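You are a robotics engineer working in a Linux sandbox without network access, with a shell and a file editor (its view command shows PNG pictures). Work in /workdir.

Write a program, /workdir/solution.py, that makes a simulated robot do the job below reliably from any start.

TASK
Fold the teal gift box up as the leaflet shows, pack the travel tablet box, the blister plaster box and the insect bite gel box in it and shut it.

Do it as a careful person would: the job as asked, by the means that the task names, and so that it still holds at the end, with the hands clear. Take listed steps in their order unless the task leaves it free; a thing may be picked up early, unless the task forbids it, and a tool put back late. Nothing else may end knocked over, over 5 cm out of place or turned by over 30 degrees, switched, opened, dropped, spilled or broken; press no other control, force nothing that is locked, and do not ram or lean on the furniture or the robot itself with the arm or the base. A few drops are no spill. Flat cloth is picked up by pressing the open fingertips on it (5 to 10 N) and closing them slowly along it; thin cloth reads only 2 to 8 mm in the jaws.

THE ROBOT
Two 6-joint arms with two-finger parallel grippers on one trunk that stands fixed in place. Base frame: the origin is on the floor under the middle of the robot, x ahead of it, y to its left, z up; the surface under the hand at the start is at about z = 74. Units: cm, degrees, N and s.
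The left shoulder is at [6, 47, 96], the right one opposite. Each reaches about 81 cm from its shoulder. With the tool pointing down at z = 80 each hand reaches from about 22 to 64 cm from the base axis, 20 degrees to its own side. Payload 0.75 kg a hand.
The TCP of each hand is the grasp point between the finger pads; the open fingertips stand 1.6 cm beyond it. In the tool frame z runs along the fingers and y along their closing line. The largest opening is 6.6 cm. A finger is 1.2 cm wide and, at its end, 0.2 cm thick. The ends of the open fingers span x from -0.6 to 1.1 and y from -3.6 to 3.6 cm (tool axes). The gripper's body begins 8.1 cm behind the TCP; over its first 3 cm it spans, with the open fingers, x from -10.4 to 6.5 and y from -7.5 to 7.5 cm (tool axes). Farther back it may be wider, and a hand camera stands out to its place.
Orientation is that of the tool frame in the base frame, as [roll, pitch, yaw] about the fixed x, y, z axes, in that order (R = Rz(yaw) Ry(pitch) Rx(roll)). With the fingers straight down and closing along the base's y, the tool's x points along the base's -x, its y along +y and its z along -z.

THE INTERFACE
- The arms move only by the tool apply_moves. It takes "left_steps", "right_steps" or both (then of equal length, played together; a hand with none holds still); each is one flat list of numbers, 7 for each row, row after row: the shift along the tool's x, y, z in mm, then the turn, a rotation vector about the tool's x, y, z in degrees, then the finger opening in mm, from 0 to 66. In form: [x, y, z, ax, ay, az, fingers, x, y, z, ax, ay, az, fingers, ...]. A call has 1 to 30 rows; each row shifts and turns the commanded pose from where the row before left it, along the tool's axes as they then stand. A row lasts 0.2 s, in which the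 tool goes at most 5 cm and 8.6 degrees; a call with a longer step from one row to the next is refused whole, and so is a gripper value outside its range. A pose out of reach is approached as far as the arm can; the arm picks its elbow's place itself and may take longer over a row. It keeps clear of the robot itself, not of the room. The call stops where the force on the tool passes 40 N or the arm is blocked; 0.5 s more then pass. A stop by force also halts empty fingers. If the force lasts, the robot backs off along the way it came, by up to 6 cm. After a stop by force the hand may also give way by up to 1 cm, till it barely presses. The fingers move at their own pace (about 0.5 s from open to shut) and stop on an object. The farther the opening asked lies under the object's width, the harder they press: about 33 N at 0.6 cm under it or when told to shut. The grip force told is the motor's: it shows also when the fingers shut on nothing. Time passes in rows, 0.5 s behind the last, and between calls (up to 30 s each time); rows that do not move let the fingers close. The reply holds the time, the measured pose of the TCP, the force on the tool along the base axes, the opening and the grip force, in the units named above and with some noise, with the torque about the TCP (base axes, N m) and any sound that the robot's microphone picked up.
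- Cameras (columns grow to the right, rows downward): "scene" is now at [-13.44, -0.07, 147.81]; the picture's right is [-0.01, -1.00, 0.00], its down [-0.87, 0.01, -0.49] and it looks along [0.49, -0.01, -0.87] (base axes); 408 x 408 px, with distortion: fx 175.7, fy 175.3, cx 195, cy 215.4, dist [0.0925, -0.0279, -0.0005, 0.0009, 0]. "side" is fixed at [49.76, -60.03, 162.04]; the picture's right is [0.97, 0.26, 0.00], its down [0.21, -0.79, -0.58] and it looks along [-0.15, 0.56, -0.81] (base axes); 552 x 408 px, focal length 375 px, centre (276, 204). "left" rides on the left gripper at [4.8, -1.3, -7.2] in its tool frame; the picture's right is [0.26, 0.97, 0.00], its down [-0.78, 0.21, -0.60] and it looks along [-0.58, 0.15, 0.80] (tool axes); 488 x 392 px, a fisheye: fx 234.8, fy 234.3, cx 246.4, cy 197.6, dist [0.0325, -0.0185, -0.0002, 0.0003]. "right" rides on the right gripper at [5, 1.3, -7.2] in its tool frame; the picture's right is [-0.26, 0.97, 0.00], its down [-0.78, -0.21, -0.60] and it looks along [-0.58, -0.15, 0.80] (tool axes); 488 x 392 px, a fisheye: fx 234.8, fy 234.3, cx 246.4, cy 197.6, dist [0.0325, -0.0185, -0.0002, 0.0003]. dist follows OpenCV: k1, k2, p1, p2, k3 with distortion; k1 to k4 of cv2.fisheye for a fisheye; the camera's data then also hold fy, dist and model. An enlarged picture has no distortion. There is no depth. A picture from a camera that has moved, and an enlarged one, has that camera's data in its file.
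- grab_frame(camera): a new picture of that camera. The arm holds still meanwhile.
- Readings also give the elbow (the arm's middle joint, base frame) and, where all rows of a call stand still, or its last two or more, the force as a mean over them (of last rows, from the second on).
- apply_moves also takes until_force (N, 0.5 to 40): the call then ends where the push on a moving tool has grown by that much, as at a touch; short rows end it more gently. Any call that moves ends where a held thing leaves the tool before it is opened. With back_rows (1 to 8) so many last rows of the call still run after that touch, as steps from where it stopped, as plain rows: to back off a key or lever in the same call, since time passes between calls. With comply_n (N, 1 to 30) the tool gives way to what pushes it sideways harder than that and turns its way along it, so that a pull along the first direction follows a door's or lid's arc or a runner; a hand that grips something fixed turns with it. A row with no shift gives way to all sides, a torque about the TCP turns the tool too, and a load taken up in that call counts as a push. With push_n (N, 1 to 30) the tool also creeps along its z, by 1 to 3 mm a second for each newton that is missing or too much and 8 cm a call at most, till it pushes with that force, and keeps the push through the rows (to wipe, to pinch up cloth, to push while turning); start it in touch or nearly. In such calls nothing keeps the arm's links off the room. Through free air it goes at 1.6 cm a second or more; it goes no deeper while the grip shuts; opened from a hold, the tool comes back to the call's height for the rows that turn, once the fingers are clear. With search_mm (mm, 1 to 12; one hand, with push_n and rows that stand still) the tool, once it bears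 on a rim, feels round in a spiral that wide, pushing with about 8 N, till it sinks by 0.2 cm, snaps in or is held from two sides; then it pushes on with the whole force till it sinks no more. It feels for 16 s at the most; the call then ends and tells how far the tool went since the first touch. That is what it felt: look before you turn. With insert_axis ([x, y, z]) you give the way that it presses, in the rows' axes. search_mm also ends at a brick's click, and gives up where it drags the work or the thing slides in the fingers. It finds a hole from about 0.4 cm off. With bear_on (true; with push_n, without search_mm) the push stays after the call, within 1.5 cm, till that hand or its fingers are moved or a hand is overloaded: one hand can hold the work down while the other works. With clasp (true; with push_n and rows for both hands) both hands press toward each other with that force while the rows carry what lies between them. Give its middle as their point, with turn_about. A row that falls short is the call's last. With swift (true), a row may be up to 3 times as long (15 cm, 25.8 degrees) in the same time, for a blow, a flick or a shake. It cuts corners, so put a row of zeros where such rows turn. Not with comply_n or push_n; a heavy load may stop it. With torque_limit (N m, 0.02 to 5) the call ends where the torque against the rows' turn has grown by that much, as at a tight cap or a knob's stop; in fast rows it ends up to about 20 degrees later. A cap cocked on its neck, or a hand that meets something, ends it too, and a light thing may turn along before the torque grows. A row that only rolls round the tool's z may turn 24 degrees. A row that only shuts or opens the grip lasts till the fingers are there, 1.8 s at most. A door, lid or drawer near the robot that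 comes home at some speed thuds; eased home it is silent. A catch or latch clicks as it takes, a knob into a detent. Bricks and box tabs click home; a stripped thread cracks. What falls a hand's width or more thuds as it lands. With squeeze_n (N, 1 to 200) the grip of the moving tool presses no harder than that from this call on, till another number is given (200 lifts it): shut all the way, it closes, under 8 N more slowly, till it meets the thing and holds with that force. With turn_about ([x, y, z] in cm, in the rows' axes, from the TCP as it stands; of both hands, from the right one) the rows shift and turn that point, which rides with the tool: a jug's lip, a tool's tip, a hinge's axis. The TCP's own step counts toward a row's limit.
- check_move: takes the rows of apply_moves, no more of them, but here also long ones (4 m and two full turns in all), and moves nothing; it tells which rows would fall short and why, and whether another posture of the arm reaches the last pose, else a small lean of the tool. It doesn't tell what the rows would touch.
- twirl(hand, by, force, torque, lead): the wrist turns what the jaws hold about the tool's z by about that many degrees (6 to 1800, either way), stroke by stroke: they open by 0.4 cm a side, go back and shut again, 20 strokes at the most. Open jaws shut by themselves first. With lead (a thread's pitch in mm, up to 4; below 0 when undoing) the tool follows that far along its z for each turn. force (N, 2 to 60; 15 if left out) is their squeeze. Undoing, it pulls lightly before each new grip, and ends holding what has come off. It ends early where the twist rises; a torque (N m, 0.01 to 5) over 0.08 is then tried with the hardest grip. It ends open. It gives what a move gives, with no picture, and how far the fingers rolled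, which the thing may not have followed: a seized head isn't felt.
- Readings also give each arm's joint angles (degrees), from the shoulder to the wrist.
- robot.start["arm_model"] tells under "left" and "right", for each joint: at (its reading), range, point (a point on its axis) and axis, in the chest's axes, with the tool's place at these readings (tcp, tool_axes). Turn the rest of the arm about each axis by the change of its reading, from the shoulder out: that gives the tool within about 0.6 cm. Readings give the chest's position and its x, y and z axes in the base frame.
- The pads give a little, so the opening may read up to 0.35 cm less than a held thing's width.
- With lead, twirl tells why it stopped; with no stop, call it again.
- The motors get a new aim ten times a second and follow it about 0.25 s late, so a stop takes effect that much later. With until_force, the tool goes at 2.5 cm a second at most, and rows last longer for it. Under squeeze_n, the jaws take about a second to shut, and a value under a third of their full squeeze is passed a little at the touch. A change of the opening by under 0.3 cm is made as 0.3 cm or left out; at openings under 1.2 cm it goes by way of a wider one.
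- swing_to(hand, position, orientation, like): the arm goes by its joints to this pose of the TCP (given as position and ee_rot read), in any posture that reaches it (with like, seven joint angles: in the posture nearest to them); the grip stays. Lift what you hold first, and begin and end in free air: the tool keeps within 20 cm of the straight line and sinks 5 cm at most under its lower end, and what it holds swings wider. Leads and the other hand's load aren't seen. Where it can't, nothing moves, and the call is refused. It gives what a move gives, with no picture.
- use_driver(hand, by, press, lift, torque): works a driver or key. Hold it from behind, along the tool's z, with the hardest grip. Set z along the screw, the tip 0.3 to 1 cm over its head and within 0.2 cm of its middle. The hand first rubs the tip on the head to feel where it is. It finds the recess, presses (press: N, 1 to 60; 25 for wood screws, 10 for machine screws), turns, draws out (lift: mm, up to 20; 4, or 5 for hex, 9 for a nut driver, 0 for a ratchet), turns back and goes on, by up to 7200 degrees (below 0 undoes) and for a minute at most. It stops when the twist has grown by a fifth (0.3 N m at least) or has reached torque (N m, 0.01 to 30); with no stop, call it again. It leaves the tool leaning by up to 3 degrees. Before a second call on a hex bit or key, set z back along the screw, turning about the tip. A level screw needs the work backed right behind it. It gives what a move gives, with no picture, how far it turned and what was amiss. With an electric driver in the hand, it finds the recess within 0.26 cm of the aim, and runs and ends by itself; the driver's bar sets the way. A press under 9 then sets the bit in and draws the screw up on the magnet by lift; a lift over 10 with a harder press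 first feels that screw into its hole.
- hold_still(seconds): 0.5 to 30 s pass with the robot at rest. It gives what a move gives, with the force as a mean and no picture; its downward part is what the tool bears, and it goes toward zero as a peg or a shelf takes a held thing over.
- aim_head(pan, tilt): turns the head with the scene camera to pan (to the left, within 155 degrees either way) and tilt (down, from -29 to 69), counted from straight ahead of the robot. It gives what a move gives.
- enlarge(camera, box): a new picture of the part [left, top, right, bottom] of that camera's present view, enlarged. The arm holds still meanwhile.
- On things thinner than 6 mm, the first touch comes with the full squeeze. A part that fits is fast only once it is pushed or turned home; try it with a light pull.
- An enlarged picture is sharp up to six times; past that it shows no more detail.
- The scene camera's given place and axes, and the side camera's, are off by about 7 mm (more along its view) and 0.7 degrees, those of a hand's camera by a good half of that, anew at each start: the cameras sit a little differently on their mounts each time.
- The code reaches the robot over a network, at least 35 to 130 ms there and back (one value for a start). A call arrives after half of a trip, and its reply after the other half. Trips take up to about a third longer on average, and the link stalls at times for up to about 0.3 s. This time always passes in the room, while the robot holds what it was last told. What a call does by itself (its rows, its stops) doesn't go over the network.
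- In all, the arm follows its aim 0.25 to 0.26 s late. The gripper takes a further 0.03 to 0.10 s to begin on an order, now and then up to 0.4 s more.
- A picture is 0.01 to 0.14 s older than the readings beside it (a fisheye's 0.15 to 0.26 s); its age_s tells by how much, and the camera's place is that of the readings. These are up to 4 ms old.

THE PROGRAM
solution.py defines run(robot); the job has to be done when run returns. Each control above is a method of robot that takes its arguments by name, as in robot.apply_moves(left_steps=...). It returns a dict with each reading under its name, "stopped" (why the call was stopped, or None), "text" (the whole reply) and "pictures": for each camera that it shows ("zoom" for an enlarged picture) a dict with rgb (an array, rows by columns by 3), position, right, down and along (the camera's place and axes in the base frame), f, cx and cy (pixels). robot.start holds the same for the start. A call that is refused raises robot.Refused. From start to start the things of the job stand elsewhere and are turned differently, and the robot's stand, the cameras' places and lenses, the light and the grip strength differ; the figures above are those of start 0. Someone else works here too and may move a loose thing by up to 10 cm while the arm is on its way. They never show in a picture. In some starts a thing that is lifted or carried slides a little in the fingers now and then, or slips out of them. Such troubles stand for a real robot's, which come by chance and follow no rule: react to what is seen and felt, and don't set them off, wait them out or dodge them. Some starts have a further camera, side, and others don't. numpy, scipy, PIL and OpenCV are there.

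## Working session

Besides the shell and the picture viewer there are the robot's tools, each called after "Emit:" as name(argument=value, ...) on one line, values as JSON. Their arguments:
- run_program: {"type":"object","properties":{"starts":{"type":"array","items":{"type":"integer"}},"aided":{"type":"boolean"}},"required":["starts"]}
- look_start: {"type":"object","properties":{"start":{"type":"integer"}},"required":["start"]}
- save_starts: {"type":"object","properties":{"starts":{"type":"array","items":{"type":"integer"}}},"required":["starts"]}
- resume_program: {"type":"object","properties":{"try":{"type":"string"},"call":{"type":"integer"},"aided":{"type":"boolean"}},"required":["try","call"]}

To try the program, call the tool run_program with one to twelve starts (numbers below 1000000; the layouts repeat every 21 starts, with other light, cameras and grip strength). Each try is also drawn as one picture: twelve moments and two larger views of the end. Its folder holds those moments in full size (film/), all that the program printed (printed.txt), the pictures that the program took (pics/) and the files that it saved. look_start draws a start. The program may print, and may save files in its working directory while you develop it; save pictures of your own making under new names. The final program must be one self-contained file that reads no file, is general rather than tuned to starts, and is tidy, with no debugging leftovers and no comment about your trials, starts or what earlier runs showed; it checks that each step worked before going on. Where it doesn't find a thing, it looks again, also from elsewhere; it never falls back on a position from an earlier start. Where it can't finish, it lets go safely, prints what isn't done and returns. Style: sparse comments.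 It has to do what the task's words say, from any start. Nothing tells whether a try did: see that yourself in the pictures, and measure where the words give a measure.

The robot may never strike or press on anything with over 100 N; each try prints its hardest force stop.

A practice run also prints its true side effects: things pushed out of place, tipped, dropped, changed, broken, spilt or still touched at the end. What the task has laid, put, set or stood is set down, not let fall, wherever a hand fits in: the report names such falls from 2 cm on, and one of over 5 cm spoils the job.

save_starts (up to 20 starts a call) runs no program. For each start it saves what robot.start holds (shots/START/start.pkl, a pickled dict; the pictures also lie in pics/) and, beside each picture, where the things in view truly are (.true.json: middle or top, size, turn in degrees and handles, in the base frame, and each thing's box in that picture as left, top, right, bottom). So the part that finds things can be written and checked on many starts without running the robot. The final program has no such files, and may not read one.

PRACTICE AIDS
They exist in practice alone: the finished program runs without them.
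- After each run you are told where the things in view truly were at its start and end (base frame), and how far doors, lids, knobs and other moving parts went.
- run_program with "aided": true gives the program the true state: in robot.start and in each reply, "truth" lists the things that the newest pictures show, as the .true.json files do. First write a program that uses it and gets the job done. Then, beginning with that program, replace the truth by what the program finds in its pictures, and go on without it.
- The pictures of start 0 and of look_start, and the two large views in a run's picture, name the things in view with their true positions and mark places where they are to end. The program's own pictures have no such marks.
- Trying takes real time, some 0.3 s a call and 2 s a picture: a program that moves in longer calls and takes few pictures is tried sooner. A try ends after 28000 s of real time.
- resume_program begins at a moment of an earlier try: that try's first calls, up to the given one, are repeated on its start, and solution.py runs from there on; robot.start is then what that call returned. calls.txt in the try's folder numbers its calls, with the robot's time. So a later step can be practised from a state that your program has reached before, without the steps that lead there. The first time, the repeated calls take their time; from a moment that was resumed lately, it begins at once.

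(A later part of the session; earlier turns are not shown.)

Emit:
run_program(starts=[5092,5047])

```text
start 5092: the program ran to its end; ended at 1221 s after 593 calls; force stops 0; side effects: none; picture: runs/103_start5092/film.png
truly, at the start (base frame, cm): teal gift box middle [48.0, -17.0, 74.1], turned -4.0 degrees; travel tablet box middle [30.6, 6.5, 74.9], turned -72.0 degrees; teal gift box inside top [48.0, -16.9, 74.3], turned -4.0 degrees; blister plaster box middle [54.9, 25.5, 74.8], turned -36.0 degrees; insect bite gel box middle [42.1, -48.4, 75.0], turned -82.0 degrees; teal gift box left lid wing middle [39.3, 3.5, 74.1], turned to 0.0 degrees (shut 90.0, open 0.0); teal gift box left back ear middle [37.7, -6.3, 74.1], turned to 0.0 degrees (shut 90.0, open 0.0); teal gift box lid flap middle [49.9, 11.6, 74.1], turned to 0.0 degrees (shut 90.0, open 0.0); teal gift box left front ear middle [36.3, -26.5, 74.1], turned to -0.0 degrees (shut 90.0, open 0.0); teal gift box lid middle [49.3, 2.5, 74.1], turned to 0.0 degrees (shut 90.0, open 0.0); teal gift box left side middle [37.0, -16.3, 74.1], turned to 0.0 degrees (shut 90.0, open 0.0); teal gift box front wall middle [47.3, -27.1, 74.1], turned to -0.0 degrees (shut 90.0, open 0.0); teal gift box wall top middle [47.1, -29.8, 74.1], turned to -0.0 degrees (shut 90.0, open 0.0); teal gift box back wall middle [48.7, -7.0, 74.1], turned to -0.0 degrees (shut 90.0, open 0.0); teal gift box inner wall middle [47.0, -32.5, 74.1], turned to 0.0 degrees (shut 90.0, open 0.0); teal gift box right lid wing middle [59.4, 2.2, 74.1], turned to 0.0 degrees (shut 90.0, open 0.0)
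truly, at the end (base frame, cm): teal gift box middle [42.1, -3.5, 74.1], turned 6.0 degrees; travel tablet box middle [37.3, -3.7, 75.2], turned -84.0 degrees; teal gift box inside top [42.1, -3.3, 74.3], turned 6.0 degrees; blister plaster box middle [46.7, -2.9, 75.1], turned -80.0 degrees; insect bite gel box middle [41.9, -2.6, 75.3], turned 97.0 degrees; teal gift box wall top middle [42.9, -10.8, 78.9], turned to 90.8 degrees (shut 90.0, open 0.0); teal gift box left front ear middle [37.2, -11.4, 76.6], turned to 89.6 degrees (shut 90.0, open 0.0); teal gift box front wall middle [42.9, -11.1, 76.6], turned to 89.4 degrees (shut 90.0, open 0.0); teal gift box inner wall middle [42.8, -10.4, 76.6], turned to 88.3 degrees (shut 90.0, open 0.0); teal gift box lid flap middle [42.8, -10.0, 77.0], turned to 86.9 degrees (shut 90.0, open 0.0); teal gift box right front ear middle [48.6, -10.2, 76.6], turned to 89.6 degrees (shut 90.0, open 0.0); teal gift box left side middle [33.5, -4.4, 76.6], turned to 89.7 degrees (shut 90.0, open 0.0); teal gift box back wall middle [41.3, 4.3, 76.6], turned to 87.4 degrees (shut 90.0, open 0.0); teal gift box left lid wing middle [34.1, -3.9, 77.1], turned to 95.0 degrees (shut 90.0, open 0.0); teal gift box lid middle [42.0, -2.8, 78.9], turned to 92.7 degrees (shut 90.0, open 0.0); teal gift box left back ear middle [35.4, 3.2, 76.6], turned to 89.4 degrees (shut 90.0, open 0.0)
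truly, parts that move: teal gift box left lid wing turns from 90 (shut) to 0 (open) degrees: 0 at the start, 0 to 172 on the way, 95 at the end; teal gift box left back ear turns from 90 (shut) to 0 (open) degrees: 0 at the start, -33 to 165.2 on the way, 89.4 at the end; teal gift box lid flap turns from 90 (shut) to 0 (open) degrees: 0 at the start, -25.3 to 101.6 on the way, 86.9 at the end; teal gift box left front ear turns from 90 (shut) to 0 (open) degrees: -0 at the start, -33 to 170.4 on the way, 89.6 at the end; teal gift box lid turns from 90 (shut) to 0 (open) degrees: 0 at the start, -5.6 to 92.7 on the way, 92.7 at the end; teal gift box left side turns from 90 (shut) to 0 (open) degrees: 0 at the start, 0 to 148.3 on the way, 89.7 at the end; teal gift box front wall turns from 90 (shut) to 0 (open) degrees: -0 at the start, -0.1 to 90.5 on the way, 89.4 at the end; teal gift box wall top turns from 90 (shut) to 0 (open) degrees: -0 at the start, -0.1 to 97.5 on the way, 90.8 at the end
Trouble in moving the travel tablet box aside: the travel tablet box is not in the jaws
Trouble in packing the insect bite gel box: the insect bite gel box has moved
The gift box is folded, packed and shut.

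start 5047: the program ran to its end; ended at 1277 s after 666 calls; force stops 0; side effects: none; picture: runs/103_start5047/film.png
truly, at the start (base frame, cm): teal gift box middle [47.1, -2.2, 74.1], turned 172.0 degrees; travel tablet box middle [47.0, 28.6, 74.9], turned 33.0 degrees; teal gift box inside top [47.1, -2.4, 74.3], turned 172.0 degrees; blister plaster box middle [63.7, 27.2, 74.8], turned 64.0 degrees; insect bite gel box middle [69.9, -42.5, 75.0], turned 100.0 degrees; teal gift box right back ear middle [34.8, -10.6, 74.1], turned to 0.0 degrees (shut 90.0, open 0.0); teal gift box right front ear middle [37.7, 9.5, 74.1], turned to -0.0 degrees (shut 90.0, open 0.0); teal gift box right lid wing middle [34.4, -20.5, 74.1], turned to 0.0 degrees (shut 90.0, open 0.0); teal gift box right side middle [36.2, -0.6, 74.1], turned to -0.0 degrees (shut 90.0, open 0.0); teal gift box back wall middle [45.7, -12.2, 74.1], turned to -0.0 degrees (shut 90.0, open 0.0); teal gift box lid middle [44.4, -21.6, 74.1], turned to -0.0 degrees (shut 90.0, open 0.0); teal gift box inner wall middle [49.3, 13.2, 74.1], turned to 0.0 degrees (shut 90.0, open 0.0); teal gift box wall top middle [49.0, 10.5, 74.1], turned to -0.0 degrees (shut 90.0, open 0.0); teal gift box front wall middle [48.6, 7.8, 74.1], turned to -0.0 degrees (shut 90.0, open 0.0); teal gift box lid flap middle [43.1, -30.6, 74.1], turned to 0.0 degrees (shut 90.0, open 0.0); teal gift box left back ear middle [56.7, -13.7, 74.1], turned to 0.0 degrees (shut 90.0, open 0.0)
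truly, at the end (base frame, cm): teal gift box middle [43.8, 4.0, 74.1], turned 178.0 degrees; travel tablet box middle [38.3, 3.8, 75.2], turned -96.0 degrees; teal gift box inside top [43.8, 3.8, 74.3], turned 178.0 degrees; blister plaster box middle [48.0, 3.3, 75.1], turned -93.0 degrees; insect bite gel box middle [43.1, 3.4, 75.3], turned -92.0 degrees; face cream pot middle [52.7, 71.7, 110.9], turned -81.0 degrees; teal gift box wall top middle [44.1, 11.3, 78.9], turned to 91.3 degrees (shut 90.0, open 0.0); teal gift box right front ear middle [38.4, 11.6, 76.6], turned to 89.6 degrees (shut 90.0, open 0.0); teal gift box front wall middle [44.1, 11.7, 76.6], turned to 89.4 degrees (shut 90.0, open 0.0); teal gift box inner wall middle [44.1, 11.0, 76.6], turned to 88.5 degrees (shut 90.0, open 0.0); teal gift box lid flap middle [44.0, 10.5, 76.9], turned to 86.2 degrees (shut 90.0, open 0.0); teal gift box left front ear middle [49.8, 11.1, 76.6], turned to 89.6 degrees (shut 90.0, open 0.0); teal gift box right side middle [35.1, 4.3, 76.6], turned to 89.9 degrees (shut 90.0, open 0.0); teal gift box right lid wing middle [35.7, 3.9, 77.1], turned to 94.2 degrees (shut 90.0, open 0.0); teal gift box lid middle [43.7, 3.3, 78.9], turned to 92.8 degrees (shut 90.0, open 0.0); teal gift box back wall middle [43.4, -3.8, 76.6], turned to 87.4 degrees (shut 90.0, open 0.0)
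truly, parts that move: teal gift box right back ear turns from 90 (shut) to 0 (open) degrees: 0 at the start, -63 to 162.4 on the way, 89.4 at the end; teal gift box right front ear turns from 90 (shut) to 0 (open) degrees: -0 at the start, -63 to 172 on the way, 89.6 at the end; teal gift box right lid wing turns from 90 (shut) to 0 (open) degrees: 0 at the start, 0 to 172 on the way, 94.2 at the end; teal gift box right side turns from 90 (shut) to 0 (open) degrees: -0 at the start, -0 to 156.8 on the way, 89.9 at the end; teal gift box back wall turns from 90 (shut) to 0 (open) degrees: -0 at the start, -0 to 90.5 on the way, 87.4 at the end; teal gift box lid turns from 90 (shut) to 0 (open) degrees: -0 at the start, -4.1 to 92.8 on the way, 92.8 at the end; teal gift box inner wall turns from 90 (shut) to 0 (open) degrees: 0 at the start, -0.1 to 111.3 on the way, 88.5 at the end; teal gift box wall top turns from 90 (shut) to 0 (open) degrees: -0 at the start, -0 to 97.8 on the way, 91.3 at the end
Trouble in packing the travel tablet box: the travel tablet box is not in the jaws
Trouble in packing the travel tablet box: the travel tablet box is not in the jaws
Trouble in packing the blister plaster box: the blister plaster box is not in the jaws
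The gift box is folded, packed and shut.
```

Emit:
run_program(starts=[6300,6302,6304,6306,6307,6309,6310,6312,6314,6316,6317,6319])

```text
start 6300: the program ran to its end; ended at 1092 s after 547 calls; force stops 0; side effects: none; picture: runs/104_start6300/film.png
truly, at the start (base frame, cm): teal gift box middle [38.7, 1.0, 74.1], turned 152.0 degrees; travel tablet box middle [56.6, 23.7, 74.9], turned -24.0 degrees; teal gift box inside top [38.7, 0.9, 74.3], turned 152.0 degrees; blister plaster box middle [52.3, 39.0, 74.8], turned 78.0 degrees; insect bite gel box middle [39.5, -39.9, 75.0], turned -15.0 degrees; teal gift box back wall middle [34.1, -7.9, 74.1], turned to -0.0 degrees (shut 90.0, open 0.0); teal gift box lid middle [29.6, -16.3, 74.1], turned to -0.0 degrees (shut 90.0, open 0.0); teal gift box left back ear middle [43.9, -13.0, 74.1], turned to 0.0 degrees (shut 90.0, open 0.0); teal gift box left lid wing middle [38.3, -21.3, 74.1], turned to 0.0 degrees (shut 90.0, open 0.0); teal gift box right back ear middle [24.3, -2.7, 74.1], turned to 0.0 degrees (shut 90.0, open 0.0); teal gift box right lid wing middle [20.6, -11.9, 74.1], turned to 0.0 degrees (shut 90.0, open 0.0); teal gift box lid flap middle [25.4, -24.4, 74.1], turned to 0.0 degrees (shut 90.0, open 0.0); teal gift box left side middle [48.5, -4.1, 74.1], turned to 0.0 degrees (shut 90.0, open 0.0); teal gift box right front ear middle [33.7, 15.2, 74.1], turned to -0.0 degrees (shut 90.0, open 0.0); teal gift box right side middle [28.9, 6.2, 74.1], turned to 0.0 degrees (shut 90.0, open 0.0); teal gift box inner wall middle [46.0, 14.8, 74.1], turned to -0.0 degrees (shut 90.0, open 0.0)
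truly, at the end (base frame, cm): teal gift box middle [41.7, 3.1, 74.1], turned 179.0 degrees; travel tablet box middle [36.8, 3.1, 75.2], turned -93.0 degrees; teal gift box inside top [41.7, 2.9, 74.3], turned 179.0 degrees; blister plaster box middle [46.3, 2.9, 75.1], turned -91.0 degrees; insect bite gel box middle [41.6, 3.0, 75.3], turned 89.0 degrees; teal gift box wall top middle [41.7, 10.5, 78.9], turned to 90.6 degrees (shut 90.0, open 0.0); teal gift box right front ear middle [36.0, 10.5, 76.6], turned to 89.6 degrees (shut 90.0, open 0.0); teal gift box front wall middle [41.7, 10.8, 76.6], turned to 89.4 degrees (shut 90.0, open 0.0); teal gift box inner wall middle [41.7, 10.1, 76.6], turned to 88.6 degrees (shut 90.0, open 0.0); teal gift box lid flap middle [41.7, 9.6, 77.0], turned to 86.9 degrees (shut 90.0, open 0.0); teal gift box left front ear middle [47.5, 10.4, 76.6], turned to 89.6 degrees (shut 90.0, open 0.0); teal gift box back wall middle [41.6, -4.7, 76.6], turned to 87.4 degrees (shut 90.0, open 0.0); teal gift box right back ear middle [35.6, -4.2, 76.5], turned to 89.4 degrees (shut 90.0, open 0.0); camomile tea box middle [42.5, -84.5, 84.0], turned -90.0 degrees
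truly, parts that move: teal gift box back wall turns from 90 (shut) to 0 (open) degrees: -0 at the start, -0 to 90.6 on the way, 87.4 at the end; teal gift box lid turns from 90 (shut) to 0 (open) degrees: -0 at the start, -2.8 to 92.6 on the way, 92.6 at the end; teal gift box left back ear turns from 90 (shut) to 0 (open) degrees: 0 at the start, -66.4 to 172 on the way, 89.4 at the end; teal gift box left lid wing turns from 90 (shut) to 0 (open) degrees: 0 at the start, 0 to 172 on the way, 94 at the end; teal gift box right back ear turns from 90 (shut) to 0 (open) degrees: 0 at the start, -67.5 to 172 on the way, 89.4 at the end; teal gift box right lid wing turns from 90 (shut) to 0 (open) degrees: 0 at the start, 0 to 172 on the way, 93.8 at the end; teal gift box lid flap turns from 90 (shut) to 0 (open) degrees: 0 at the start, -25.5 to 104.6 on the way, 86.9 at the end; teal gift box left side turns from 90 (shut) to 0 (open) degrees: 0 at the start, 0 to 158.9 on the way, 89.8 at the end
The gift box is folded, packed and shut.

start 6302: the program ran to its end; ended at 1134 s after 555 calls; force stops 0; side effects: none; picture: runs/104_start6302/film.png
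truly, at the start (base frame, cm): teal gift box middle [46.1, -2.9, 74.1], turned -172.0 degrees; travel tablet box middle [46.4, 24.7, 74.9], turned -97.0 degrees; teal gift box inside top [46.1, -3.1, 74.3], turned -172.0 degrees; blister plaster box middle [56.5, 35.1, 74.8], turned 12.0 degrees; insect bite gel box middle [62.9, -39.7, 75.0], turned 103.0 degrees; teal gift box right side middle [35.1, -4.4, 74.1], turned to 0.0 degrees (shut 90.0, open 0.0); teal gift box right front ear middle [33.7, 5.7, 74.1], turned to -0.0 degrees (shut 90.0, open 0.0); teal gift box right back ear middle [36.5, -14.4, 74.1], turned to 0.0 degrees (shut 90.0, open 0.0); teal gift box inner wall middle [43.9, 12.4, 74.1], turned to 0.0 degrees (shut 90.0, open 0.0); teal gift box wall top middle [44.3, 9.8, 74.1], turned to -0.0 degrees (shut 90.0, open 0.0); teal gift box front wall middle [44.7, 7.1, 74.1], turned to -0.0 degrees (shut 90.0, open 0.0); teal gift box right lid wing middle [38.9, -24.0, 74.1], turned to 0.0 degrees (shut 90.0, open 0.0); teal gift box back wall middle [47.4, -12.9, 74.1], turned to -0.0 degrees (shut 90.0, open 0.0); teal gift box lid middle [48.8, -22.4, 74.1], turned to 0.0 degrees (shut 90.0, open 0.0); teal gift box left front ear middle [55.6, 8.8, 74.1], turned to -0.0 degrees (shut 90.0, open 0.0); teal gift box left side middle [57.0, -1.4, 74.1], turned to 0.0 degrees (shut 90.0, open 0.0)
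truly, at the end (base frame, cm): teal gift box middle [42.1, 2.6, 74.1], turned 177.0 degrees; travel tablet box middle [37.4, 2.1, 75.2], turned -94.0 degrees; teal gift box inside top [42.1, 2.4, 74.3], turned 177.0 degrees; blister plaster box middle [46.4, 1.8, 75.1], turned -93.0 degrees; insect bite gel box middle [42.0, 2.5, 75.3], turned -93.0 degrees; face cream pot middle [47.7, 76.7, 110.9], turned -81.0 degrees; teal gift box wall top middle [42.4, 9.9, 79.0], turned to 90.6 degrees (shut 90.0, open 0.0); teal gift box right front ear middle [36.6, 10.2, 76.6], turned to 89.6 degrees (shut 90.0, open 0.0); teal gift box front wall middle [42.4, 10.3, 76.6], turned to 89.4 degrees (shut 90.0, open 0.0); teal gift box inner wall middle [42.4, 9.6, 76.6], turned to 88.6 degrees (shut 90.0, open 0.0); teal gift box lid flap middle [42.3, 9.1, 77.0], turned to 86.9 degrees (shut 90.0, open 0.0); teal gift box left front ear middle [48.1, 9.7, 76.5], turned to 89.6 degrees (shut 90.0, open 0.0); teal gift box back wall middle [41.7, -5.2, 76.6], turned to 87.4 degrees (shut 90.0, open 0.0); teal gift box right back ear middle [35.8, -4.5, 76.6], turned to 89.4 degrees (shut 90.0, open 0.0); teal gift box left back ear middle [47.6, -5.0, 76.5], turned to 89.5 degrees (shut 90.0, open 0.0)
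truly, parts that move: teal gift box right side turns from 90 (shut) to 0 (open) degrees: 0 at the start, 0 to 150.9 on the way, 89.3 at the end; teal gift box right front ear turns from 90 (shut) to 0 (open) degrees: -0 at the start, -43.6 to 164.6 on the way, 89.6 at the end; teal gift box right back ear turns from 90 (shut) to 0 (open) degrees: 0 at the start, -43.6 to 165 on the way, 89.4 at the end; teal gift box inner wall turns from 90 (shut) to 0 (open) degrees: 0 at the start, 0 to 108.9 on the way, 88.6 at the end; teal gift box wall top turns from 90 (shut) to 0 (open) degrees: -0 at the start, -0.1 to 98.1 on the way, 90.6 at the end; teal gift box front wall turns from 90 (shut) to 0 (open) degrees: -0 at the start, -0.1 to 90.5 on the way, 89.4 at the end; teal gift box right lid wing turns from 90 (shut) to 0 (open) degrees: 0 at the start, 0 to 172 on the way, 94.1 at the end; teal gift box back wall turns from 90 (shut) to 0 (open) degrees: -0 at the start, -0 to 90.5 on the way, 87.4 at the end
The gift box is folded, packed and shut.

start 6304: the program ran to its end; ended at 1223 s after 605 calls; force stops 0; side effects: none; picture: runs/104_start6304/film.png
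truly, at the start (base frame, cm): teal gift box middle [48.9, 2.4, 74.1], turned 177.0 degrees; travel tablet box middle [44.0, 29.1, 74.9], turned 67.0 degrees; teal gift box inside top [48.9, 2.3, 74.3], turned 177.0 degrees; blister plaster box middle [67.9, 20.1, 74.8], turned 62.0 degrees; insect bite gel box middle [49.2, -40.9, 75.0], turned -48.0 degrees; teal gift box right lid wing middle [38.0, -17.0, 74.1], turned to 0.0 degrees (shut 90.0, open 0.0); teal gift box lid middle [48.0, -17.2, 74.1], turned to 0.0 degrees (shut 90.0, open 0.0); teal gift box right back ear middle [37.5, -7.1, 74.1], turned to 0.0 degrees (shut 90.0, open 0.0); teal gift box lid flap middle [47.6, -26.3, 74.1], turned to 0.0 degrees (shut 90.0, open 0.0); teal gift box back wall middle [48.5, -7.6, 74.1], turned to -0.0 degrees (shut 90.0, open 0.0); teal gift box left lid wing middle [58.1, -17.9, 74.1], turned to 0.0 degrees (shut 90.0, open 0.0); teal gift box right side middle [37.9, 3.0, 74.1], turned to 0.0 degrees (shut 90.0, open 0.0); teal gift box right front ear middle [38.4, 13.2, 74.1], turned to -0.0 degrees (shut 90.0, open 0.0); teal gift box left back ear middle [59.5, -8.1, 74.1], turned to 0.0 degrees (shut 90.0, open 0.0); teal gift box wall top middle [49.5, 15.2, 74.1], turned to -0.0 degrees (shut 90.0, open 0.0); teal gift box front wall middle [49.4, 12.5, 74.1], turned to -0.0 degrees (shut 90.0, open 0.0)
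truly, at the end (base frame, cm): teal gift box middle [44.2, 4.1, 74.1], turned 177.0 degrees; travel tablet box middle [39.3, 4.0, 75.2], turned 85.0 degrees; teal gift box inside top [44.2, 3.9, 74.3], turned 177.0 degrees; blister plaster box middle [48.7, 3.3, 75.1], turned -94.0 degrees; insect bite gel box middle [44.0, 3.8, 75.3], turned 86.0 degrees; teal gift box wall top middle [44.6, 11.5, 78.9], turned to 90.9 degrees (shut 90.0, open 0.0); teal gift box right front ear middle [39.0, 11.8, 76.5], turned to 89.6 degrees (shut 90.0, open 0.0); teal gift box front wall middle [44.6, 11.8, 76.6], turned to 89.4 degrees (shut 90.0, open 0.0); teal gift box inner wall middle [44.6, 11.1, 76.6], turned to 88.3 degrees (shut 90.0, open 0.0); teal gift box lid flap middle [44.6, 10.6, 77.0], turned to 86.9 degrees (shut 90.0, open 0.0); teal gift box left front ear middle [50.3, 11.1, 76.5], turned to 89.6 degrees (shut 90.0, open 0.0); teal gift box right side middle [35.6, 4.6, 76.6], turned to 91.1 degrees (shut 90.0, open 0.0); teal gift box right lid wing middle [36.1, 4.2, 77.1], turned to 94.3 degrees (shut 90.0, open 0.0); teal gift box lid middle [44.2, 3.4, 78.9], turned to 92.7 degrees (shut 90.0, open 0.0)
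truly, parts that move: teal gift box right lid wing turns from 90 (shut) to 0 (open) degrees: 0 at the start, 0 to 172 on the way, 94.3 at the end; teal gift box lid turns from 90 (shut) to 0 (open) degrees: 0 at the start, -6 to 92.7 on the way, 92.7 at the end; teal gift box right back ear turns from 90 (shut) to 0 (open) degrees: 0 at the start, -72.3 to 161.6 on the way, 89.5 at the end; teal gift box lid flap turns from 90 (shut) to 0 (open) degrees: 0 at the start, -24.8 to 102.5 on the way, 86.9 at the end; teal gift box back wall turns from 90 (shut) to 0 (open) degrees: -0 at the start, -0 to 90.5 on the way, 87.2 at the end; teal gift box left lid wing turns from 90 (shut) to 0 (open) degrees: 0 at the start, 0 to 172 on the way, 94 at the end; teal gift box right side turns from 90 (shut) to 0 (open) degrees: 0 at the start, 0 to 159.1 on the way, 91.1 at the end; teal gift box right front ear turns from 90 (shut) to 0 (open) degrees: -0 at the start, -72.3 to 169.3 on the way, 89.6 at the end
Trouble in rolling the front wall into its slots: the inner wall does not come upright
The gift box is folded, packed and shut.

start 6306: the program ran to its end; ended at 1245 s after 615 calls; force stops 0; side effects: none; picture: runs/104_start6306/film.png
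truly, at the start (base frame, cm): teal gift box middle [38.4, 3.2, 74.1], turned 169.0 degrees; travel tablet box middle [64.1, 24.3, 74.9], turned 79.0 degrees; teal gift box inside top [38.4, 3.0, 74.3], turned 169.0 degrees; blister plaster box middle [49.1, 29.3, 74.8], turned 139.0 degrees; insect bite gel box middle [41.0, -32.7, 75.0], turned -138.0 degrees; teal gift box wall top middle [40.9, 15.8, 74.1], turned to -0.0 degrees (shut 90.0, open 0.0); teal gift box inner wall middle [41.4, 18.4, 74.1], turned to 0.0 degrees (shut 90.0, open 0.0); teal gift box front wall middle [40.4, 13.1, 74.1], turned to -0.0 degrees (shut 90.0, open 0.0); teal gift box right front ear middle [29.6, 15.4, 74.1], turned to -0.0 degrees (shut 90.0, open 0.0); teal gift box back wall middle [36.4, -6.7, 74.1], turned to -0.0 degrees (shut 90.0, open 0.0); teal gift box lid middle [34.6, -16.0, 74.1], turned to -0.0 degrees (shut 90.0, open 0.0); teal gift box right back ear middle [25.6, -4.5, 74.1], turned to 0.0 degrees (shut 90.0, open 0.0); teal gift box left front ear middle [51.2, 11.1, 74.1], turned to -0.0 degrees (shut 90.0, open 0.0); teal gift box right side middle [27.6, 5.4, 74.1], turned to 0.0 degrees (shut 90.0, open 0.0); teal gift box right lid wing middle [24.7, -14.4, 74.1], turned to 0.0 degrees (shut 90.0, open 0.0); teal gift box left back ear middle [47.3, -8.8, 74.1], turned to 0.0 degrees (shut 90.0, open 0.0)
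truly, at the end (base frame, cm): teal gift box middle [41.3, 3.2, 74.1], turned 178.0 degrees; travel tablet box middle [36.0, 2.9, 75.2], turned 85.0 degrees; teal gift box inside top [41.3, 3.0, 74.3], turned 178.0 degrees; blister plaster box middle [45.9, 3.2, 75.1], turned 88.0 degrees; insect bite gel box middle [40.8, 3.2, 75.3], turned -92.0 degrees; teal gift box wall top middle [41.5, 10.5, 78.9], turned to 91.0 degrees (shut 90.0, open 0.0); teal gift box right front ear middle [35.8, 10.7, 76.5], turned to 89.6 degrees (shut 90.0, open 0.0); teal gift box front wall middle [41.6, 10.9, 76.6], turned to 89.4 degrees (shut 90.0, open 0.0); teal gift box inner wall middle [41.5, 10.2, 76.6], turned to 88.2 degrees (shut 90.0, open 0.0); teal gift box lid flap middle [41.5, 9.7, 77.0], turned to 86.9 degrees (shut 90.0, open 0.0); teal gift box left front ear middle [47.3, 10.3, 76.6], turned to 89.6 degrees (shut 90.0, open 0.0); face cream pot middle [42.7, 81.7, 110.9], turned -81.0 degrees; zinc capsule box middle [41.9, -84.1, 111.0], turned -90.0 degrees; teal gift box back wall middle [41.1, -4.6, 76.6], turned to 87.4 degrees (shut 90.0, open 0.0); camomile tea box middle [42.5, -84.5, 84.0], turned -90.0 degrees; teal gift box right back ear middle [35.1, -4.0, 76.5], turned to 89.4 degrees (shut 90.0, open 0.0)
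truly, parts that move: teal gift box wall top turns from 90 (shut) to 0 (open) degrees: -0 at the start, -0 to 98.4 on the way, 91 at the end; teal gift box inner wall turns from 90 (shut) to 0 (open) degrees: 0 at the start, 0 to 110.2 on the way, 88.2 at the end; teal gift box front wall turns from 90 (shut) to 0 (open) degrees: -0 at the start, -0.1 to 90.5 on the way, 89.4 at the end; teal gift box right front ear turns from 90 (shut) to 0 (open) degrees: -0 at the start, -63.5 to 164.4 on the way, 89.6 at the end; teal gift box back wall turns from 90 (shut) to 0 (open) degrees: -0 at the start, -0 to 90.6 on the way, 87.4 at the end; teal gift box lid turns from 90 (shut) to 0 (open) degrees: -0 at the start, -5.5 to 92.7 on the way, 92.7 at the end; teal gift box right back ear turns from 90 (shut) to 0 (open) degrees: 0 at the start, -63.4 to 171.8 on the way, 89.4 at the end; teal gift box left front ear turns from 90 (shut) to 0 (open) degrees: -0 at the start, -71.4 to 164.8 on the way, 89.6 at the end
The gift box is folded, packed and shut.

start 6307: the program ran to its end; ended at 1234 s after 600 calls; force stops 0; side effects: none; picture: runs/104_start6307/film.png
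truly, at the start (base frame, cm): teal gift box middle [47.1, -2.2, 74.1], turned 172.0 degrees; travel tablet box middle [46.9, 28.6, 74.9], turned 33.0 degrees; teal gift box inside top [47.1, -2.4, 74.3], turned 172.0 degrees; blister plaster box middle [63.6, 27.2, 74.8], turned 64.0 degrees; insect bite gel box middle [69.9, -42.5, 75.0], turned 100.0 degrees; teal gift box right back ear middle [34.8, -10.5, 74.1], turned to 0.0 degrees (shut 90.0, open 0.0); teal gift box right lid wing middle [34.4, -20.5, 74.1], turned to 0.0 degrees (shut 90.0, open 0.0); teal gift box back wall middle [45.7, -12.2, 74.1], turned to -0.0 degrees (shut 90.0, open 0.0); teal gift box lid middle [44.4, -21.6, 74.1], turned to -0.0 degrees (shut 90.0, open 0.0); teal gift box right side middle [36.2, -0.6, 74.1], turned to -0.0 degrees (shut 90.0, open 0.0); teal gift box lid flap middle [43.1, -30.6, 74.1], turned to 0.0 degrees (shut 90.0, open 0.0); teal gift box left lid wing middle [54.2, -23.3, 74.1], turned to 0.0 degrees (shut 90.0, open 0.0); teal gift box left back ear middle [56.7, -13.7, 74.1], turned to 0.0 degrees (shut 90.0, open 0.0); teal gift box right front ear middle [37.7, 9.5, 74.1], turned to -0.0 degrees (shut 90.0, open 0.0); teal gift box left side middle [58.1, -3.8, 74.1], turned to 0.0 degrees (shut 90.0, open 0.0); teal gift box inner wall middle [49.3, 13.2, 74.1], turned to 0.0 degrees (shut 90.0, open 0.0)
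truly, at the end (base frame, cm): teal gift box middle [43.7, 3.6, 74.1], turned 179.0 degrees; travel tablet box middle [38.8, 3.4, 75.2], turned -93.0 degrees; teal gift box inside top [43.7, 3.5, 74.3], turned 179.0 degrees; blister plaster box middle [47.7, 3.3, 75.1], turned -92.0 degrees; insect bite gel box middle [43.4, 3.7, 75.3], turned -91.0 degrees; face cream pot middle [52.7, 71.7, 110.9], turned -81.0 degrees; teal gift box wall top middle [43.8, 11.0, 78.9], turned to 91.2 degrees (shut 90.0, open 0.0); teal gift box right front ear middle [38.1, 11.1, 76.5], turned to 89.6 degrees (shut 90.0, open 0.0); teal gift box front wall middle [43.8, 11.3, 76.6], turned to 89.4 degrees (shut 90.0, open 0.0); teal gift box inner wall middle [43.8, 10.6, 76.6], turned to 88.0 degrees (shut 90.0, open 0.0); teal gift box lid flap middle [43.8, 10.2, 77.0], turned to 86.9 degrees (shut 90.0, open 0.0); teal gift box left front ear middle [49.6, 10.9, 76.6], turned to 89.6 degrees (shut 90.0, open 0.0); teal gift box right side middle [35.1, 3.8, 76.6], turned to 90.8 degrees (shut 90.0, open 0.0); teal gift box right back ear middle [37.7, -3.6, 76.5], turned to 89.5 degrees (shut 90.0, open 0.0); teal gift box right lid wing middle [35.6, 3.4, 77.1], turned to 94.0 degrees (shut 90.0, open 0.0); teal gift box back wall middle [43.6, -4.1, 76.6], turned to 87.4 degrees (shut 90.0, open 0.0)
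truly, parts that move: teal gift box right back ear turns from 90 (shut) to 0 (open) degrees: 0 at the start, -72.1 to 159.7 on the way, 89.5 at the end; teal gift box right lid wing turns from 90 (shut) to 0 (open) degrees: 0 at the start, 0 to 172 on the way, 94 at the end; teal gift box back wall turns from 90 (shut) to 0 (open) degrees: -0 at the start, -0 to 90.5 on the way, 87.4 at the end; teal gift box lid turns from 90 (shut) to 0 (open) degrees: -0 at the start, -6.2 to 92.7 on the way, 92.7 at the end; teal gift box right side turns from 90 (shut) to 0 (open) degrees: -0 at the start, -0 to 159.1 on the way, 90.8 at the end; teal gift box lid flap turns from 90 (shut) to 0 (open) degrees: 0 at the start, -24.9 to 101 on the way, 86.9 at the end; teal gift box left lid wing turns from 90 (shut) to 0 (open) degrees: 0 at the start, -0.1 to 172 on the way, 94.4 at the end; teal gift box left back ear turns from 90 (shut) to 0 (open) degrees: 0 at the start, -64.7 to 167.6 on the way, 89.4 at the end
The gift box is folded, packed and shut.

start 6309: the program ran to its end; ended at 1097 s after 547 calls; force stops 0; side effects: none; picture: runs/104_start6309/film.png
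truly, at the start (base frame, cm): teal gift box middle [44.6, -1.8, 74.1], turned 170.0 degrees; travel tablet box middle [43.4, 26.3, 74.9], turned 157.0 degrees; teal gift box inside top [44.6, -2.0, 74.3], turned 170.0 degrees; blister plaster box middle [58.4, 19.7, 74.8], turned 138.0 degrees; insect bite gel box middle [65.8, -37.4, 75.0], turned -162.0 degrees; teal gift box right front ear middle [35.6, 10.2, 74.1], turned to -0.0 degrees (shut 90.0, open 0.0); teal gift box right side middle [33.7, 0.2, 74.1], turned to 0.0 degrees (shut 90.0, open 0.0); teal gift box wall top middle [46.9, 10.8, 74.1], turned to -0.0 degrees (shut 90.0, open 0.0); teal gift box front wall middle [46.4, 8.1, 74.1], turned to -0.0 degrees (shut 90.0, open 0.0); teal gift box inner wall middle [47.4, 13.4, 74.1], turned to 0.0 degrees (shut 90.0, open 0.0); teal gift box right back ear middle [31.9, -9.7, 74.1], turned to 0.0 degrees (shut 90.0, open 0.0); teal gift box right lid wing middle [31.2, -19.6, 74.1], turned to 0.0 degrees (shut 90.0, open 0.0); teal gift box left front ear middle [57.3, 6.3, 74.1], turned to -0.0 degrees (shut 90.0, open 0.0); teal gift box back wall middle [42.8, -11.7, 74.1], turned to -0.0 degrees (shut 90.0, open 0.0); teal gift box lid middle [41.1, -21.1, 74.1], turned to -0.0 degrees (shut 90.0, open 0.0); teal gift box left side middle [55.5, -3.8, 74.1], turned to 0.0 degrees (shut 90.0, open 0.0)
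truly, at the end (base frame, cm): teal gift box middle [41.8, 2.9, 74.1], turned 179.0 degrees; travel tablet box middle [36.9, 2.7, 75.2], turned 87.0 degrees; teal gift box inside top [41.8, 2.7, 74.3], turned 179.0 degrees; blister plaster box middle [46.4, 2.6, 75.1], turned 89.0 degrees; insect bite gel box middle [41.6, 2.7, 75.3], turned -92.0 degrees; teal gift box wall top middle [41.9, 10.2, 79.0], turned to 89.1 degrees (shut 90.0, open 0.0); teal gift box right front ear middle [36.3, 10.4, 76.5], turned to 89.6 degrees (shut 90.0, open 0.0); teal gift box front wall middle [41.9, 10.6, 76.6], turned to 89.4 degrees (shut 90.0, open 0.0); teal gift box inner wall middle [41.9, 9.9, 76.6], turned to 90.0 degrees (shut 90.0, open 0.0); teal gift box lid flap middle [41.9, 9.4, 77.0], turned to 86.9 degrees (shut 90.0, open 0.0); teal gift box left front ear middle [47.7, 10.1, 76.6], turned to 89.6 degrees (shut 90.0, open 0.0); teal gift box lid middle [41.8, 2.2, 78.9], turned to 92.7 degrees (shut 90.0, open 0.0); teal gift box right side middle [33.2, 3.1, 76.6], turned to 91.5 degrees (shut 90.0, open 0.0); teal gift box back wall middle [41.6, -4.9, 76.6], turned to 87.4 degrees (shut 90.0, open 0.0); teal gift box right lid wing middle [33.7, 2.7, 77.1], turned to 93.6 degrees (shut 90.0, open 0.0); teal gift box right back ear middle [35.7, -4.3, 76.5], turned to 89.5 degrees (shut 90.0, open 0.0)
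truly, parts that move: teal gift box right front ear turns from 90 (shut) to 0 (open) degrees: -0 at the start, -72.8 to 165.2 on the way, 89.6 at the end; teal gift box right side turns from 90 (shut) to 0 (open) degrees: 0 at the start, 0 to 159.2 on the way, 91.5 at the end; teal gift box wall top turns from 90 (shut) to 0 (open) degrees: -0 at the start, -0.1 to 97.4 on the way, 89.1 at the end; teal gift box front wall turns from 90 (shut) to 0 (open) degrees: -0 at the start, -0.1 to 90.5 on the way, 89.4 at the end; teal gift box inner wall turns from 90 (shut) to 0 (open) degrees: 0 at the start, 0 to 109.3 on the way, 90 at the end; teal gift box right back ear turns from 90 (shut) to 0 (open) degrees: 0 at the start, -72.7 to 168.3 on the way, 89.5 at the end; teal gift box right lid wing turns from 90 (shut) to 0 (open) degrees: 0 at the start, 0 to 172 on the way, 93.6 at the end; teal gift box left front ear turns from 90 (shut) to 0 (open) degrees: -0 at the start, -70 to 162.1 on the way, 89.6 at the end
The gift box is folded, packed and shut.

start 6310: the program ran to its end; ended at 75 s after 32 calls; force stops 0; side effects: none; picture: runs/104_start6310/film.png
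truly, at the start (base frame, cm): teal gift box middle [48.0, -17.0, 74.1], turned -4.0 degrees; travel tablet box middle [30.6, 6.5, 74.9], turned -72.0 degrees; teal gift box inside top [48.0, -16.9, 74.3], turned -4.0 degrees; blister plaster box middle [54.9, 25.5, 74.8], turned -36.0 degrees; insect bite gel box middle [42.1, -48.4, 75.0], turned -82.0 degrees; teal gift box left lid wing middle [39.3, 3.5, 74.1], turned to 0.0 degrees (shut 90.0, open 0.0); teal gift box left back ear middle [37.7, -6.3, 74.1], turned to 0.0 degrees (shut 90.0, open 0.0); teal gift box lid middle [49.3, 2.5, 74.1], turned to 0.0 degrees (shut 90.0, open 0.0); teal gift box left front ear middle [36.3, -26.5, 74.1], turned to -0.0 degrees (shut 90.0, open 0.0); teal gift box lid flap middle [49.9, 11.6, 74.1], turned to 0.0 degrees (shut 90.0, open 0.0); teal gift box front wall middle [47.3, -27.1, 74.1], turned to -0.0 degrees (shut 90.0, open 0.0); teal gift box wall top middle [47.1, -29.8, 74.1], turned to -0.0 degrees (shut 90.0, open 0.0); teal gift box left side middle [37.0, -16.3, 74.1], turned to 0.0 degrees (shut 90.0, open 0.0); teal gift box inner wall middle [47.0, -32.5, 74.1], turned to 0.0 degrees (shut 90.0, open 0.0); teal gift box back wall middle [48.7, -7.0, 74.1], turned to -0.0 degrees (shut 90.0, open 0.0); teal gift box right front ear middle [58.3, -28.0, 74.1], turned to -0.0 degrees (shut 90.0, open 0.0)
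truly, at the end (base frame, cm): teal gift box middle [48.0, -17.0, 74.1], turned -4.0 degrees; travel tablet box middle [30.6, 6.5, 74.9], turned -72.0 degrees; teal gift box inside top [48.0, -16.9, 74.3], turned -4.0 degrees; blister plaster box middle [54.9, 25.5, 74.8], turned -36.0 degrees; insect bite gel box middle [42.1, -48.4, 75.0], turned -82.0 degrees; teal gift box inner wall middle [47.0, -32.5, 74.1], turned to 0.0 degrees (shut 90.0, open 0.0); teal gift box left front ear middle [36.3, -26.5, 74.1], turned to -0.0 degrees (shut 90.0, open 0.0); teal gift box wall top middle [47.1, -29.8, 74.1], turned to -0.0 degrees (shut 90.0, open 0.0); teal gift box front wall middle [47.3, -27.1, 74.1], turned to -0.0 degrees (shut 90.0, open 0.0); teal gift box right front ear middle [58.3, -28.0, 74.1], turned to -0.0 degrees (shut 90.0, open 0.0); teal gift box left side middle [37.0, -16.3, 74.1], turned to 0.0 degrees (shut 90.0, open 0.0); teal gift box right side middle [59.1, -17.8, 74.1], turned to 0.0 degrees (shut 90.0, open 0.0); teal gift box lid flap middle [49.9, 11.6, 74.1], turned to 0.0 degrees (shut 90.0, open 0.0); teal gift box left back ear middle [37.7, -6.3, 74.1], turned to 0.0 degrees (shut 90.0, open 0.0); teal gift box back wall middle [48.7, -7.0, 74.1], turned to -0.0 degrees (shut 90.0, open 0.0)
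truly, parts that move: teal gift box left lid wing turns from 90 (shut) to 0 (open) degrees: 0 at the start, 0 to 0 on the way, 0 at the end; teal gift box left back ear turns from 90 (shut) to 0 (open) degrees: 0 at the start, 0 to 0 on the way, 0 at the end; teal gift box lid turns from 90 (shut) to 0 (open) degrees: 0 at the start, 0 to 0 on the way, 0 at the end; teal gift box left front ear turns from 90 (shut) to 0 (open) degrees: -0 at the start, -0 to -0 on the way, -0 at the end; teal gift box lid flap turns from 90 (shut) to 0 (open) degrees: 0 at the start, 0 to 0 on the way, 0 at the end; teal gift box front wall turns from 90 (shut) to 0 (open) degrees: -0 at the start, -0 to -0 on the way, -0 at the end; teal gift box wall top turns from 90 (shut) to 0 (open) degrees: -0 at the start, -0 to -0 on the way, -0 at the end; teal gift box left side turns from 90 (shut) to 0 (open) degrees: 0 at the start, 0 to 0 on the way, 0 at the end
Trouble in measuring the left arm: a pose is out of reach of the left arm
Trouble in measuring the left arm: a pose is out of reach of the left arm
Trouble in measuring the left arm: a pose is out of reach of the left arm
Trouble in measuring the left arm: a pose is out of reach of the left arm
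Trouble in measuring the left arm: a pose is out of reach of the left arm
Gave up at: measuring the left arm. Not done: finding the blank, clearing the work place, centring the blank, folding the sides, folding the ears, folding the front wall, folding the back wall, bending the wings and the flap, packing the cartons, shutting the lid.

start 6312: the program ran to its end; ended at 1164 s after 588 calls; force stops 1, the hardest at 40 N; side effects: none; picture: runs/104_start6312/film.png
truly, at the start (base frame, cm): teal gift box middle [37.6, 12.8, 74.1], turned 167.0 degrees; travel tablet box middle [56.5, 27.7, 74.9], turned -34.0 degrees; teal gift box inside top [37.6, 12.6, 74.3], turned 167.0 degrees; blister plaster box middle [43.4, 50.9, 74.8], turned 146.0 degrees; insect bite gel box middle [50.2, -21.6, 75.0], turned 165.0 degrees; teal gift box lid middle [33.2, -6.3, 74.1], turned to -0.0 degrees (shut 90.0, open 0.0); teal gift box back wall middle [35.4, 3.0, 74.1], turned to -0.0 degrees (shut 90.0, open 0.0); teal gift box left lid wing middle [42.9, -8.9, 74.1], turned to 0.0 degrees (shut 90.0, open 0.0); teal gift box left back ear middle [46.2, 0.6, 74.1], turned to 0.0 degrees (shut 90.0, open 0.0); teal gift box right lid wing middle [23.4, -4.4, 74.1], turned to 0.0 degrees (shut 90.0, open 0.0); teal gift box lid flap middle [31.2, -15.2, 74.1], turned to 0.0 degrees (shut 90.0, open 0.0); teal gift box right back ear middle [24.6, 5.5, 74.1], turned to 0.0 degrees (shut 90.0, open 0.0); teal gift box left side middle [48.4, 10.3, 74.1], turned to 0.0 degrees (shut 90.0, open 0.0); teal gift box inner wall middle [41.1, 27.9, 74.1], turned to 0.0 degrees (shut 90.0, open 0.0); teal gift box right side middle [26.8, 15.3,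 74.1], turned to -0.0 degrees (shut 90.0, open 0.0); teal gift box wall top middle [40.5, 25.3, 74.1], turned to -0.0 degrees (shut 90.0, open 0.0)
truly, at the end (base frame, cm): teal gift box middle [42.1, 2.7, 74.1], turned 179.0 degrees; travel tablet box middle [37.3, 2.1, 75.2], turned -91.0 degrees; teal gift box inside top [42.1, 2.6, 74.3], turned 179.0 degrees; blister plaster box middle [46.3, 1.6, 75.1], turned 88.0 degrees; insect bite gel box middle [41.9, 3.0, 75.3], turned -92.0 degrees; camomile tea box middle [42.5, -74.5, 84.0], turned -90.0 degrees; camomile tea box middle [49.8, -74.5, 84.0], turned -90.0 degrees; teal gift box wall top middle [42.2, 10.1, 78.9], turned to 90.7 degrees (shut 90.0, open 0.0); teal gift box right front ear middle [36.5, 10.2, 76.6], turned to 89.6 degrees (shut 90.0, open 0.0); teal gift box front wall middle [42.2, 10.4, 76.6], turned to 89.4 degrees (shut 90.0, open 0.0); teal gift box inner wall middle [42.2, 9.7, 76.6], turned to 88.5 degrees (shut 90.0, open 0.0); teal gift box lid flap middle [42.2, 9.3, 77.0], turned to 86.9 degrees (shut 90.0, open 0.0); teal gift box left front ear middle [47.9, 10.0, 76.5], turned to 89.6 degrees (shut 90.0, open 0.0); teal gift box back wall middle [42.0, -5.0, 76.6], turned to 87.4 degrees (shut 90.0, open 0.0); teal gift box right back ear middle [36.0, -4.5, 76.6], turned to 89.4 degrees (shut 90.0, open 0.0)
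truly, parts that move: teal gift box lid turns from 90 (shut) to 0 (open) degrees: -0 at the start, -8.3 to 92.7 on the way, 92.7 at the end; teal gift box back wall turns from 90 (shut) to 0 (open) degrees: -0 at the start, -0 to 90.5 on the way, 87.4 at the end; teal gift box left lid wing turns from 90 (shut) to 0 (open) degrees: 0 at the start, -0.6 to 172 on the way, 93.7 at the end; teal gift box left back ear turns from 90 (shut) to 0 (open) degrees: 0 at the start, -64.4 to 168.2 on the way, 89.4 at the end; teal gift box right lid wing turns from 90 (shut) to 0 (open) degrees: 0 at the start, 0 to 172 on the way, 94 at the end; teal gift box lid flap turns from 90 (shut) to 0 (open) degrees: 0 at the start, -27.5 to 104.2 on the way, 86.9 at the end; teal gift box right back ear turns from 90 (shut) to 0 (open) degrees: 0 at the start, -28.8 to 160.8 on the way, 89.4 at the end; teal gift box left side turns from 90 (shut) to 0 (open) degrees: 0 at the start, 0 to 158.9 on the way, 90.1 at the end
Trouble in folding the back wall up: stopped in row 1 (right hand): the force on the tool passed its limit at 40 N (the readings are from after the stop); the commanded pose is now the measured one
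Trouble in packing the blister plaster box: the blister plaster box is not in the jaws
The gift box is folded, packed and shut.

start 6314: the program ran to its end; ended at 1184 s after 578 calls; force stops 0; side effects: none; picture: runs/104_start6314/film.png
truly, at the start (base frame, cm): teal gift box middle [47.8, -6.8, 74.1], turned -168.0 degrees; travel tablet box middle [38.5, 18.0, 74.9], turned 108.0 degrees; teal gift box inside top [47.8, -7.0, 74.3], turned -168.0 degrees; blister plaster box middle [63.7, 19.7, 74.8], turned -22.0 degrees; insect bite gel box middle [36.0, -43.1, 75.0], turned 122.0 degrees; teal gift box inner wall middle [44.6, 8.4, 74.1], turned to 0.0 degrees (shut 90.0, open 0.0); teal gift box right front ear middle [34.9, 1.0, 74.1], turned to -0.0 degrees (shut 90.0, open 0.0); teal gift box wall top middle [45.2, 5.7, 74.1], turned to -0.0 degrees (shut 90.0, open 0.0); teal gift box front wall middle [45.7, 3.1, 74.1], turned to -0.0 degrees (shut 90.0, open 0.0); teal gift box right back ear middle [39.1, -18.9, 74.1], turned to 0.0 degrees (shut 90.0, open 0.0); teal gift box right side middle [37.0, -9.1, 74.1], turned to 0.0 degrees (shut 90.0, open 0.0); teal gift box left front ear middle [56.5, 5.5, 74.1], turned to -0.0 degrees (shut 90.0, open 0.0); teal gift box right lid wing middle [42.1, -28.4, 74.1], turned to 0.0 degrees (shut 90.0, open 0.0); teal gift box back wall middle [49.9, -16.7, 74.1], turned to -0.0 degrees (shut 90.0, open 0.0); teal gift box lid middle [51.8, -26.0, 74.1], turned to 0.0 degrees (shut 90.0, open 0.0); teal gift box left side middle [58.6, -4.5, 74.1], turned to 0.0 degrees (shut 90.0, open 0.0)
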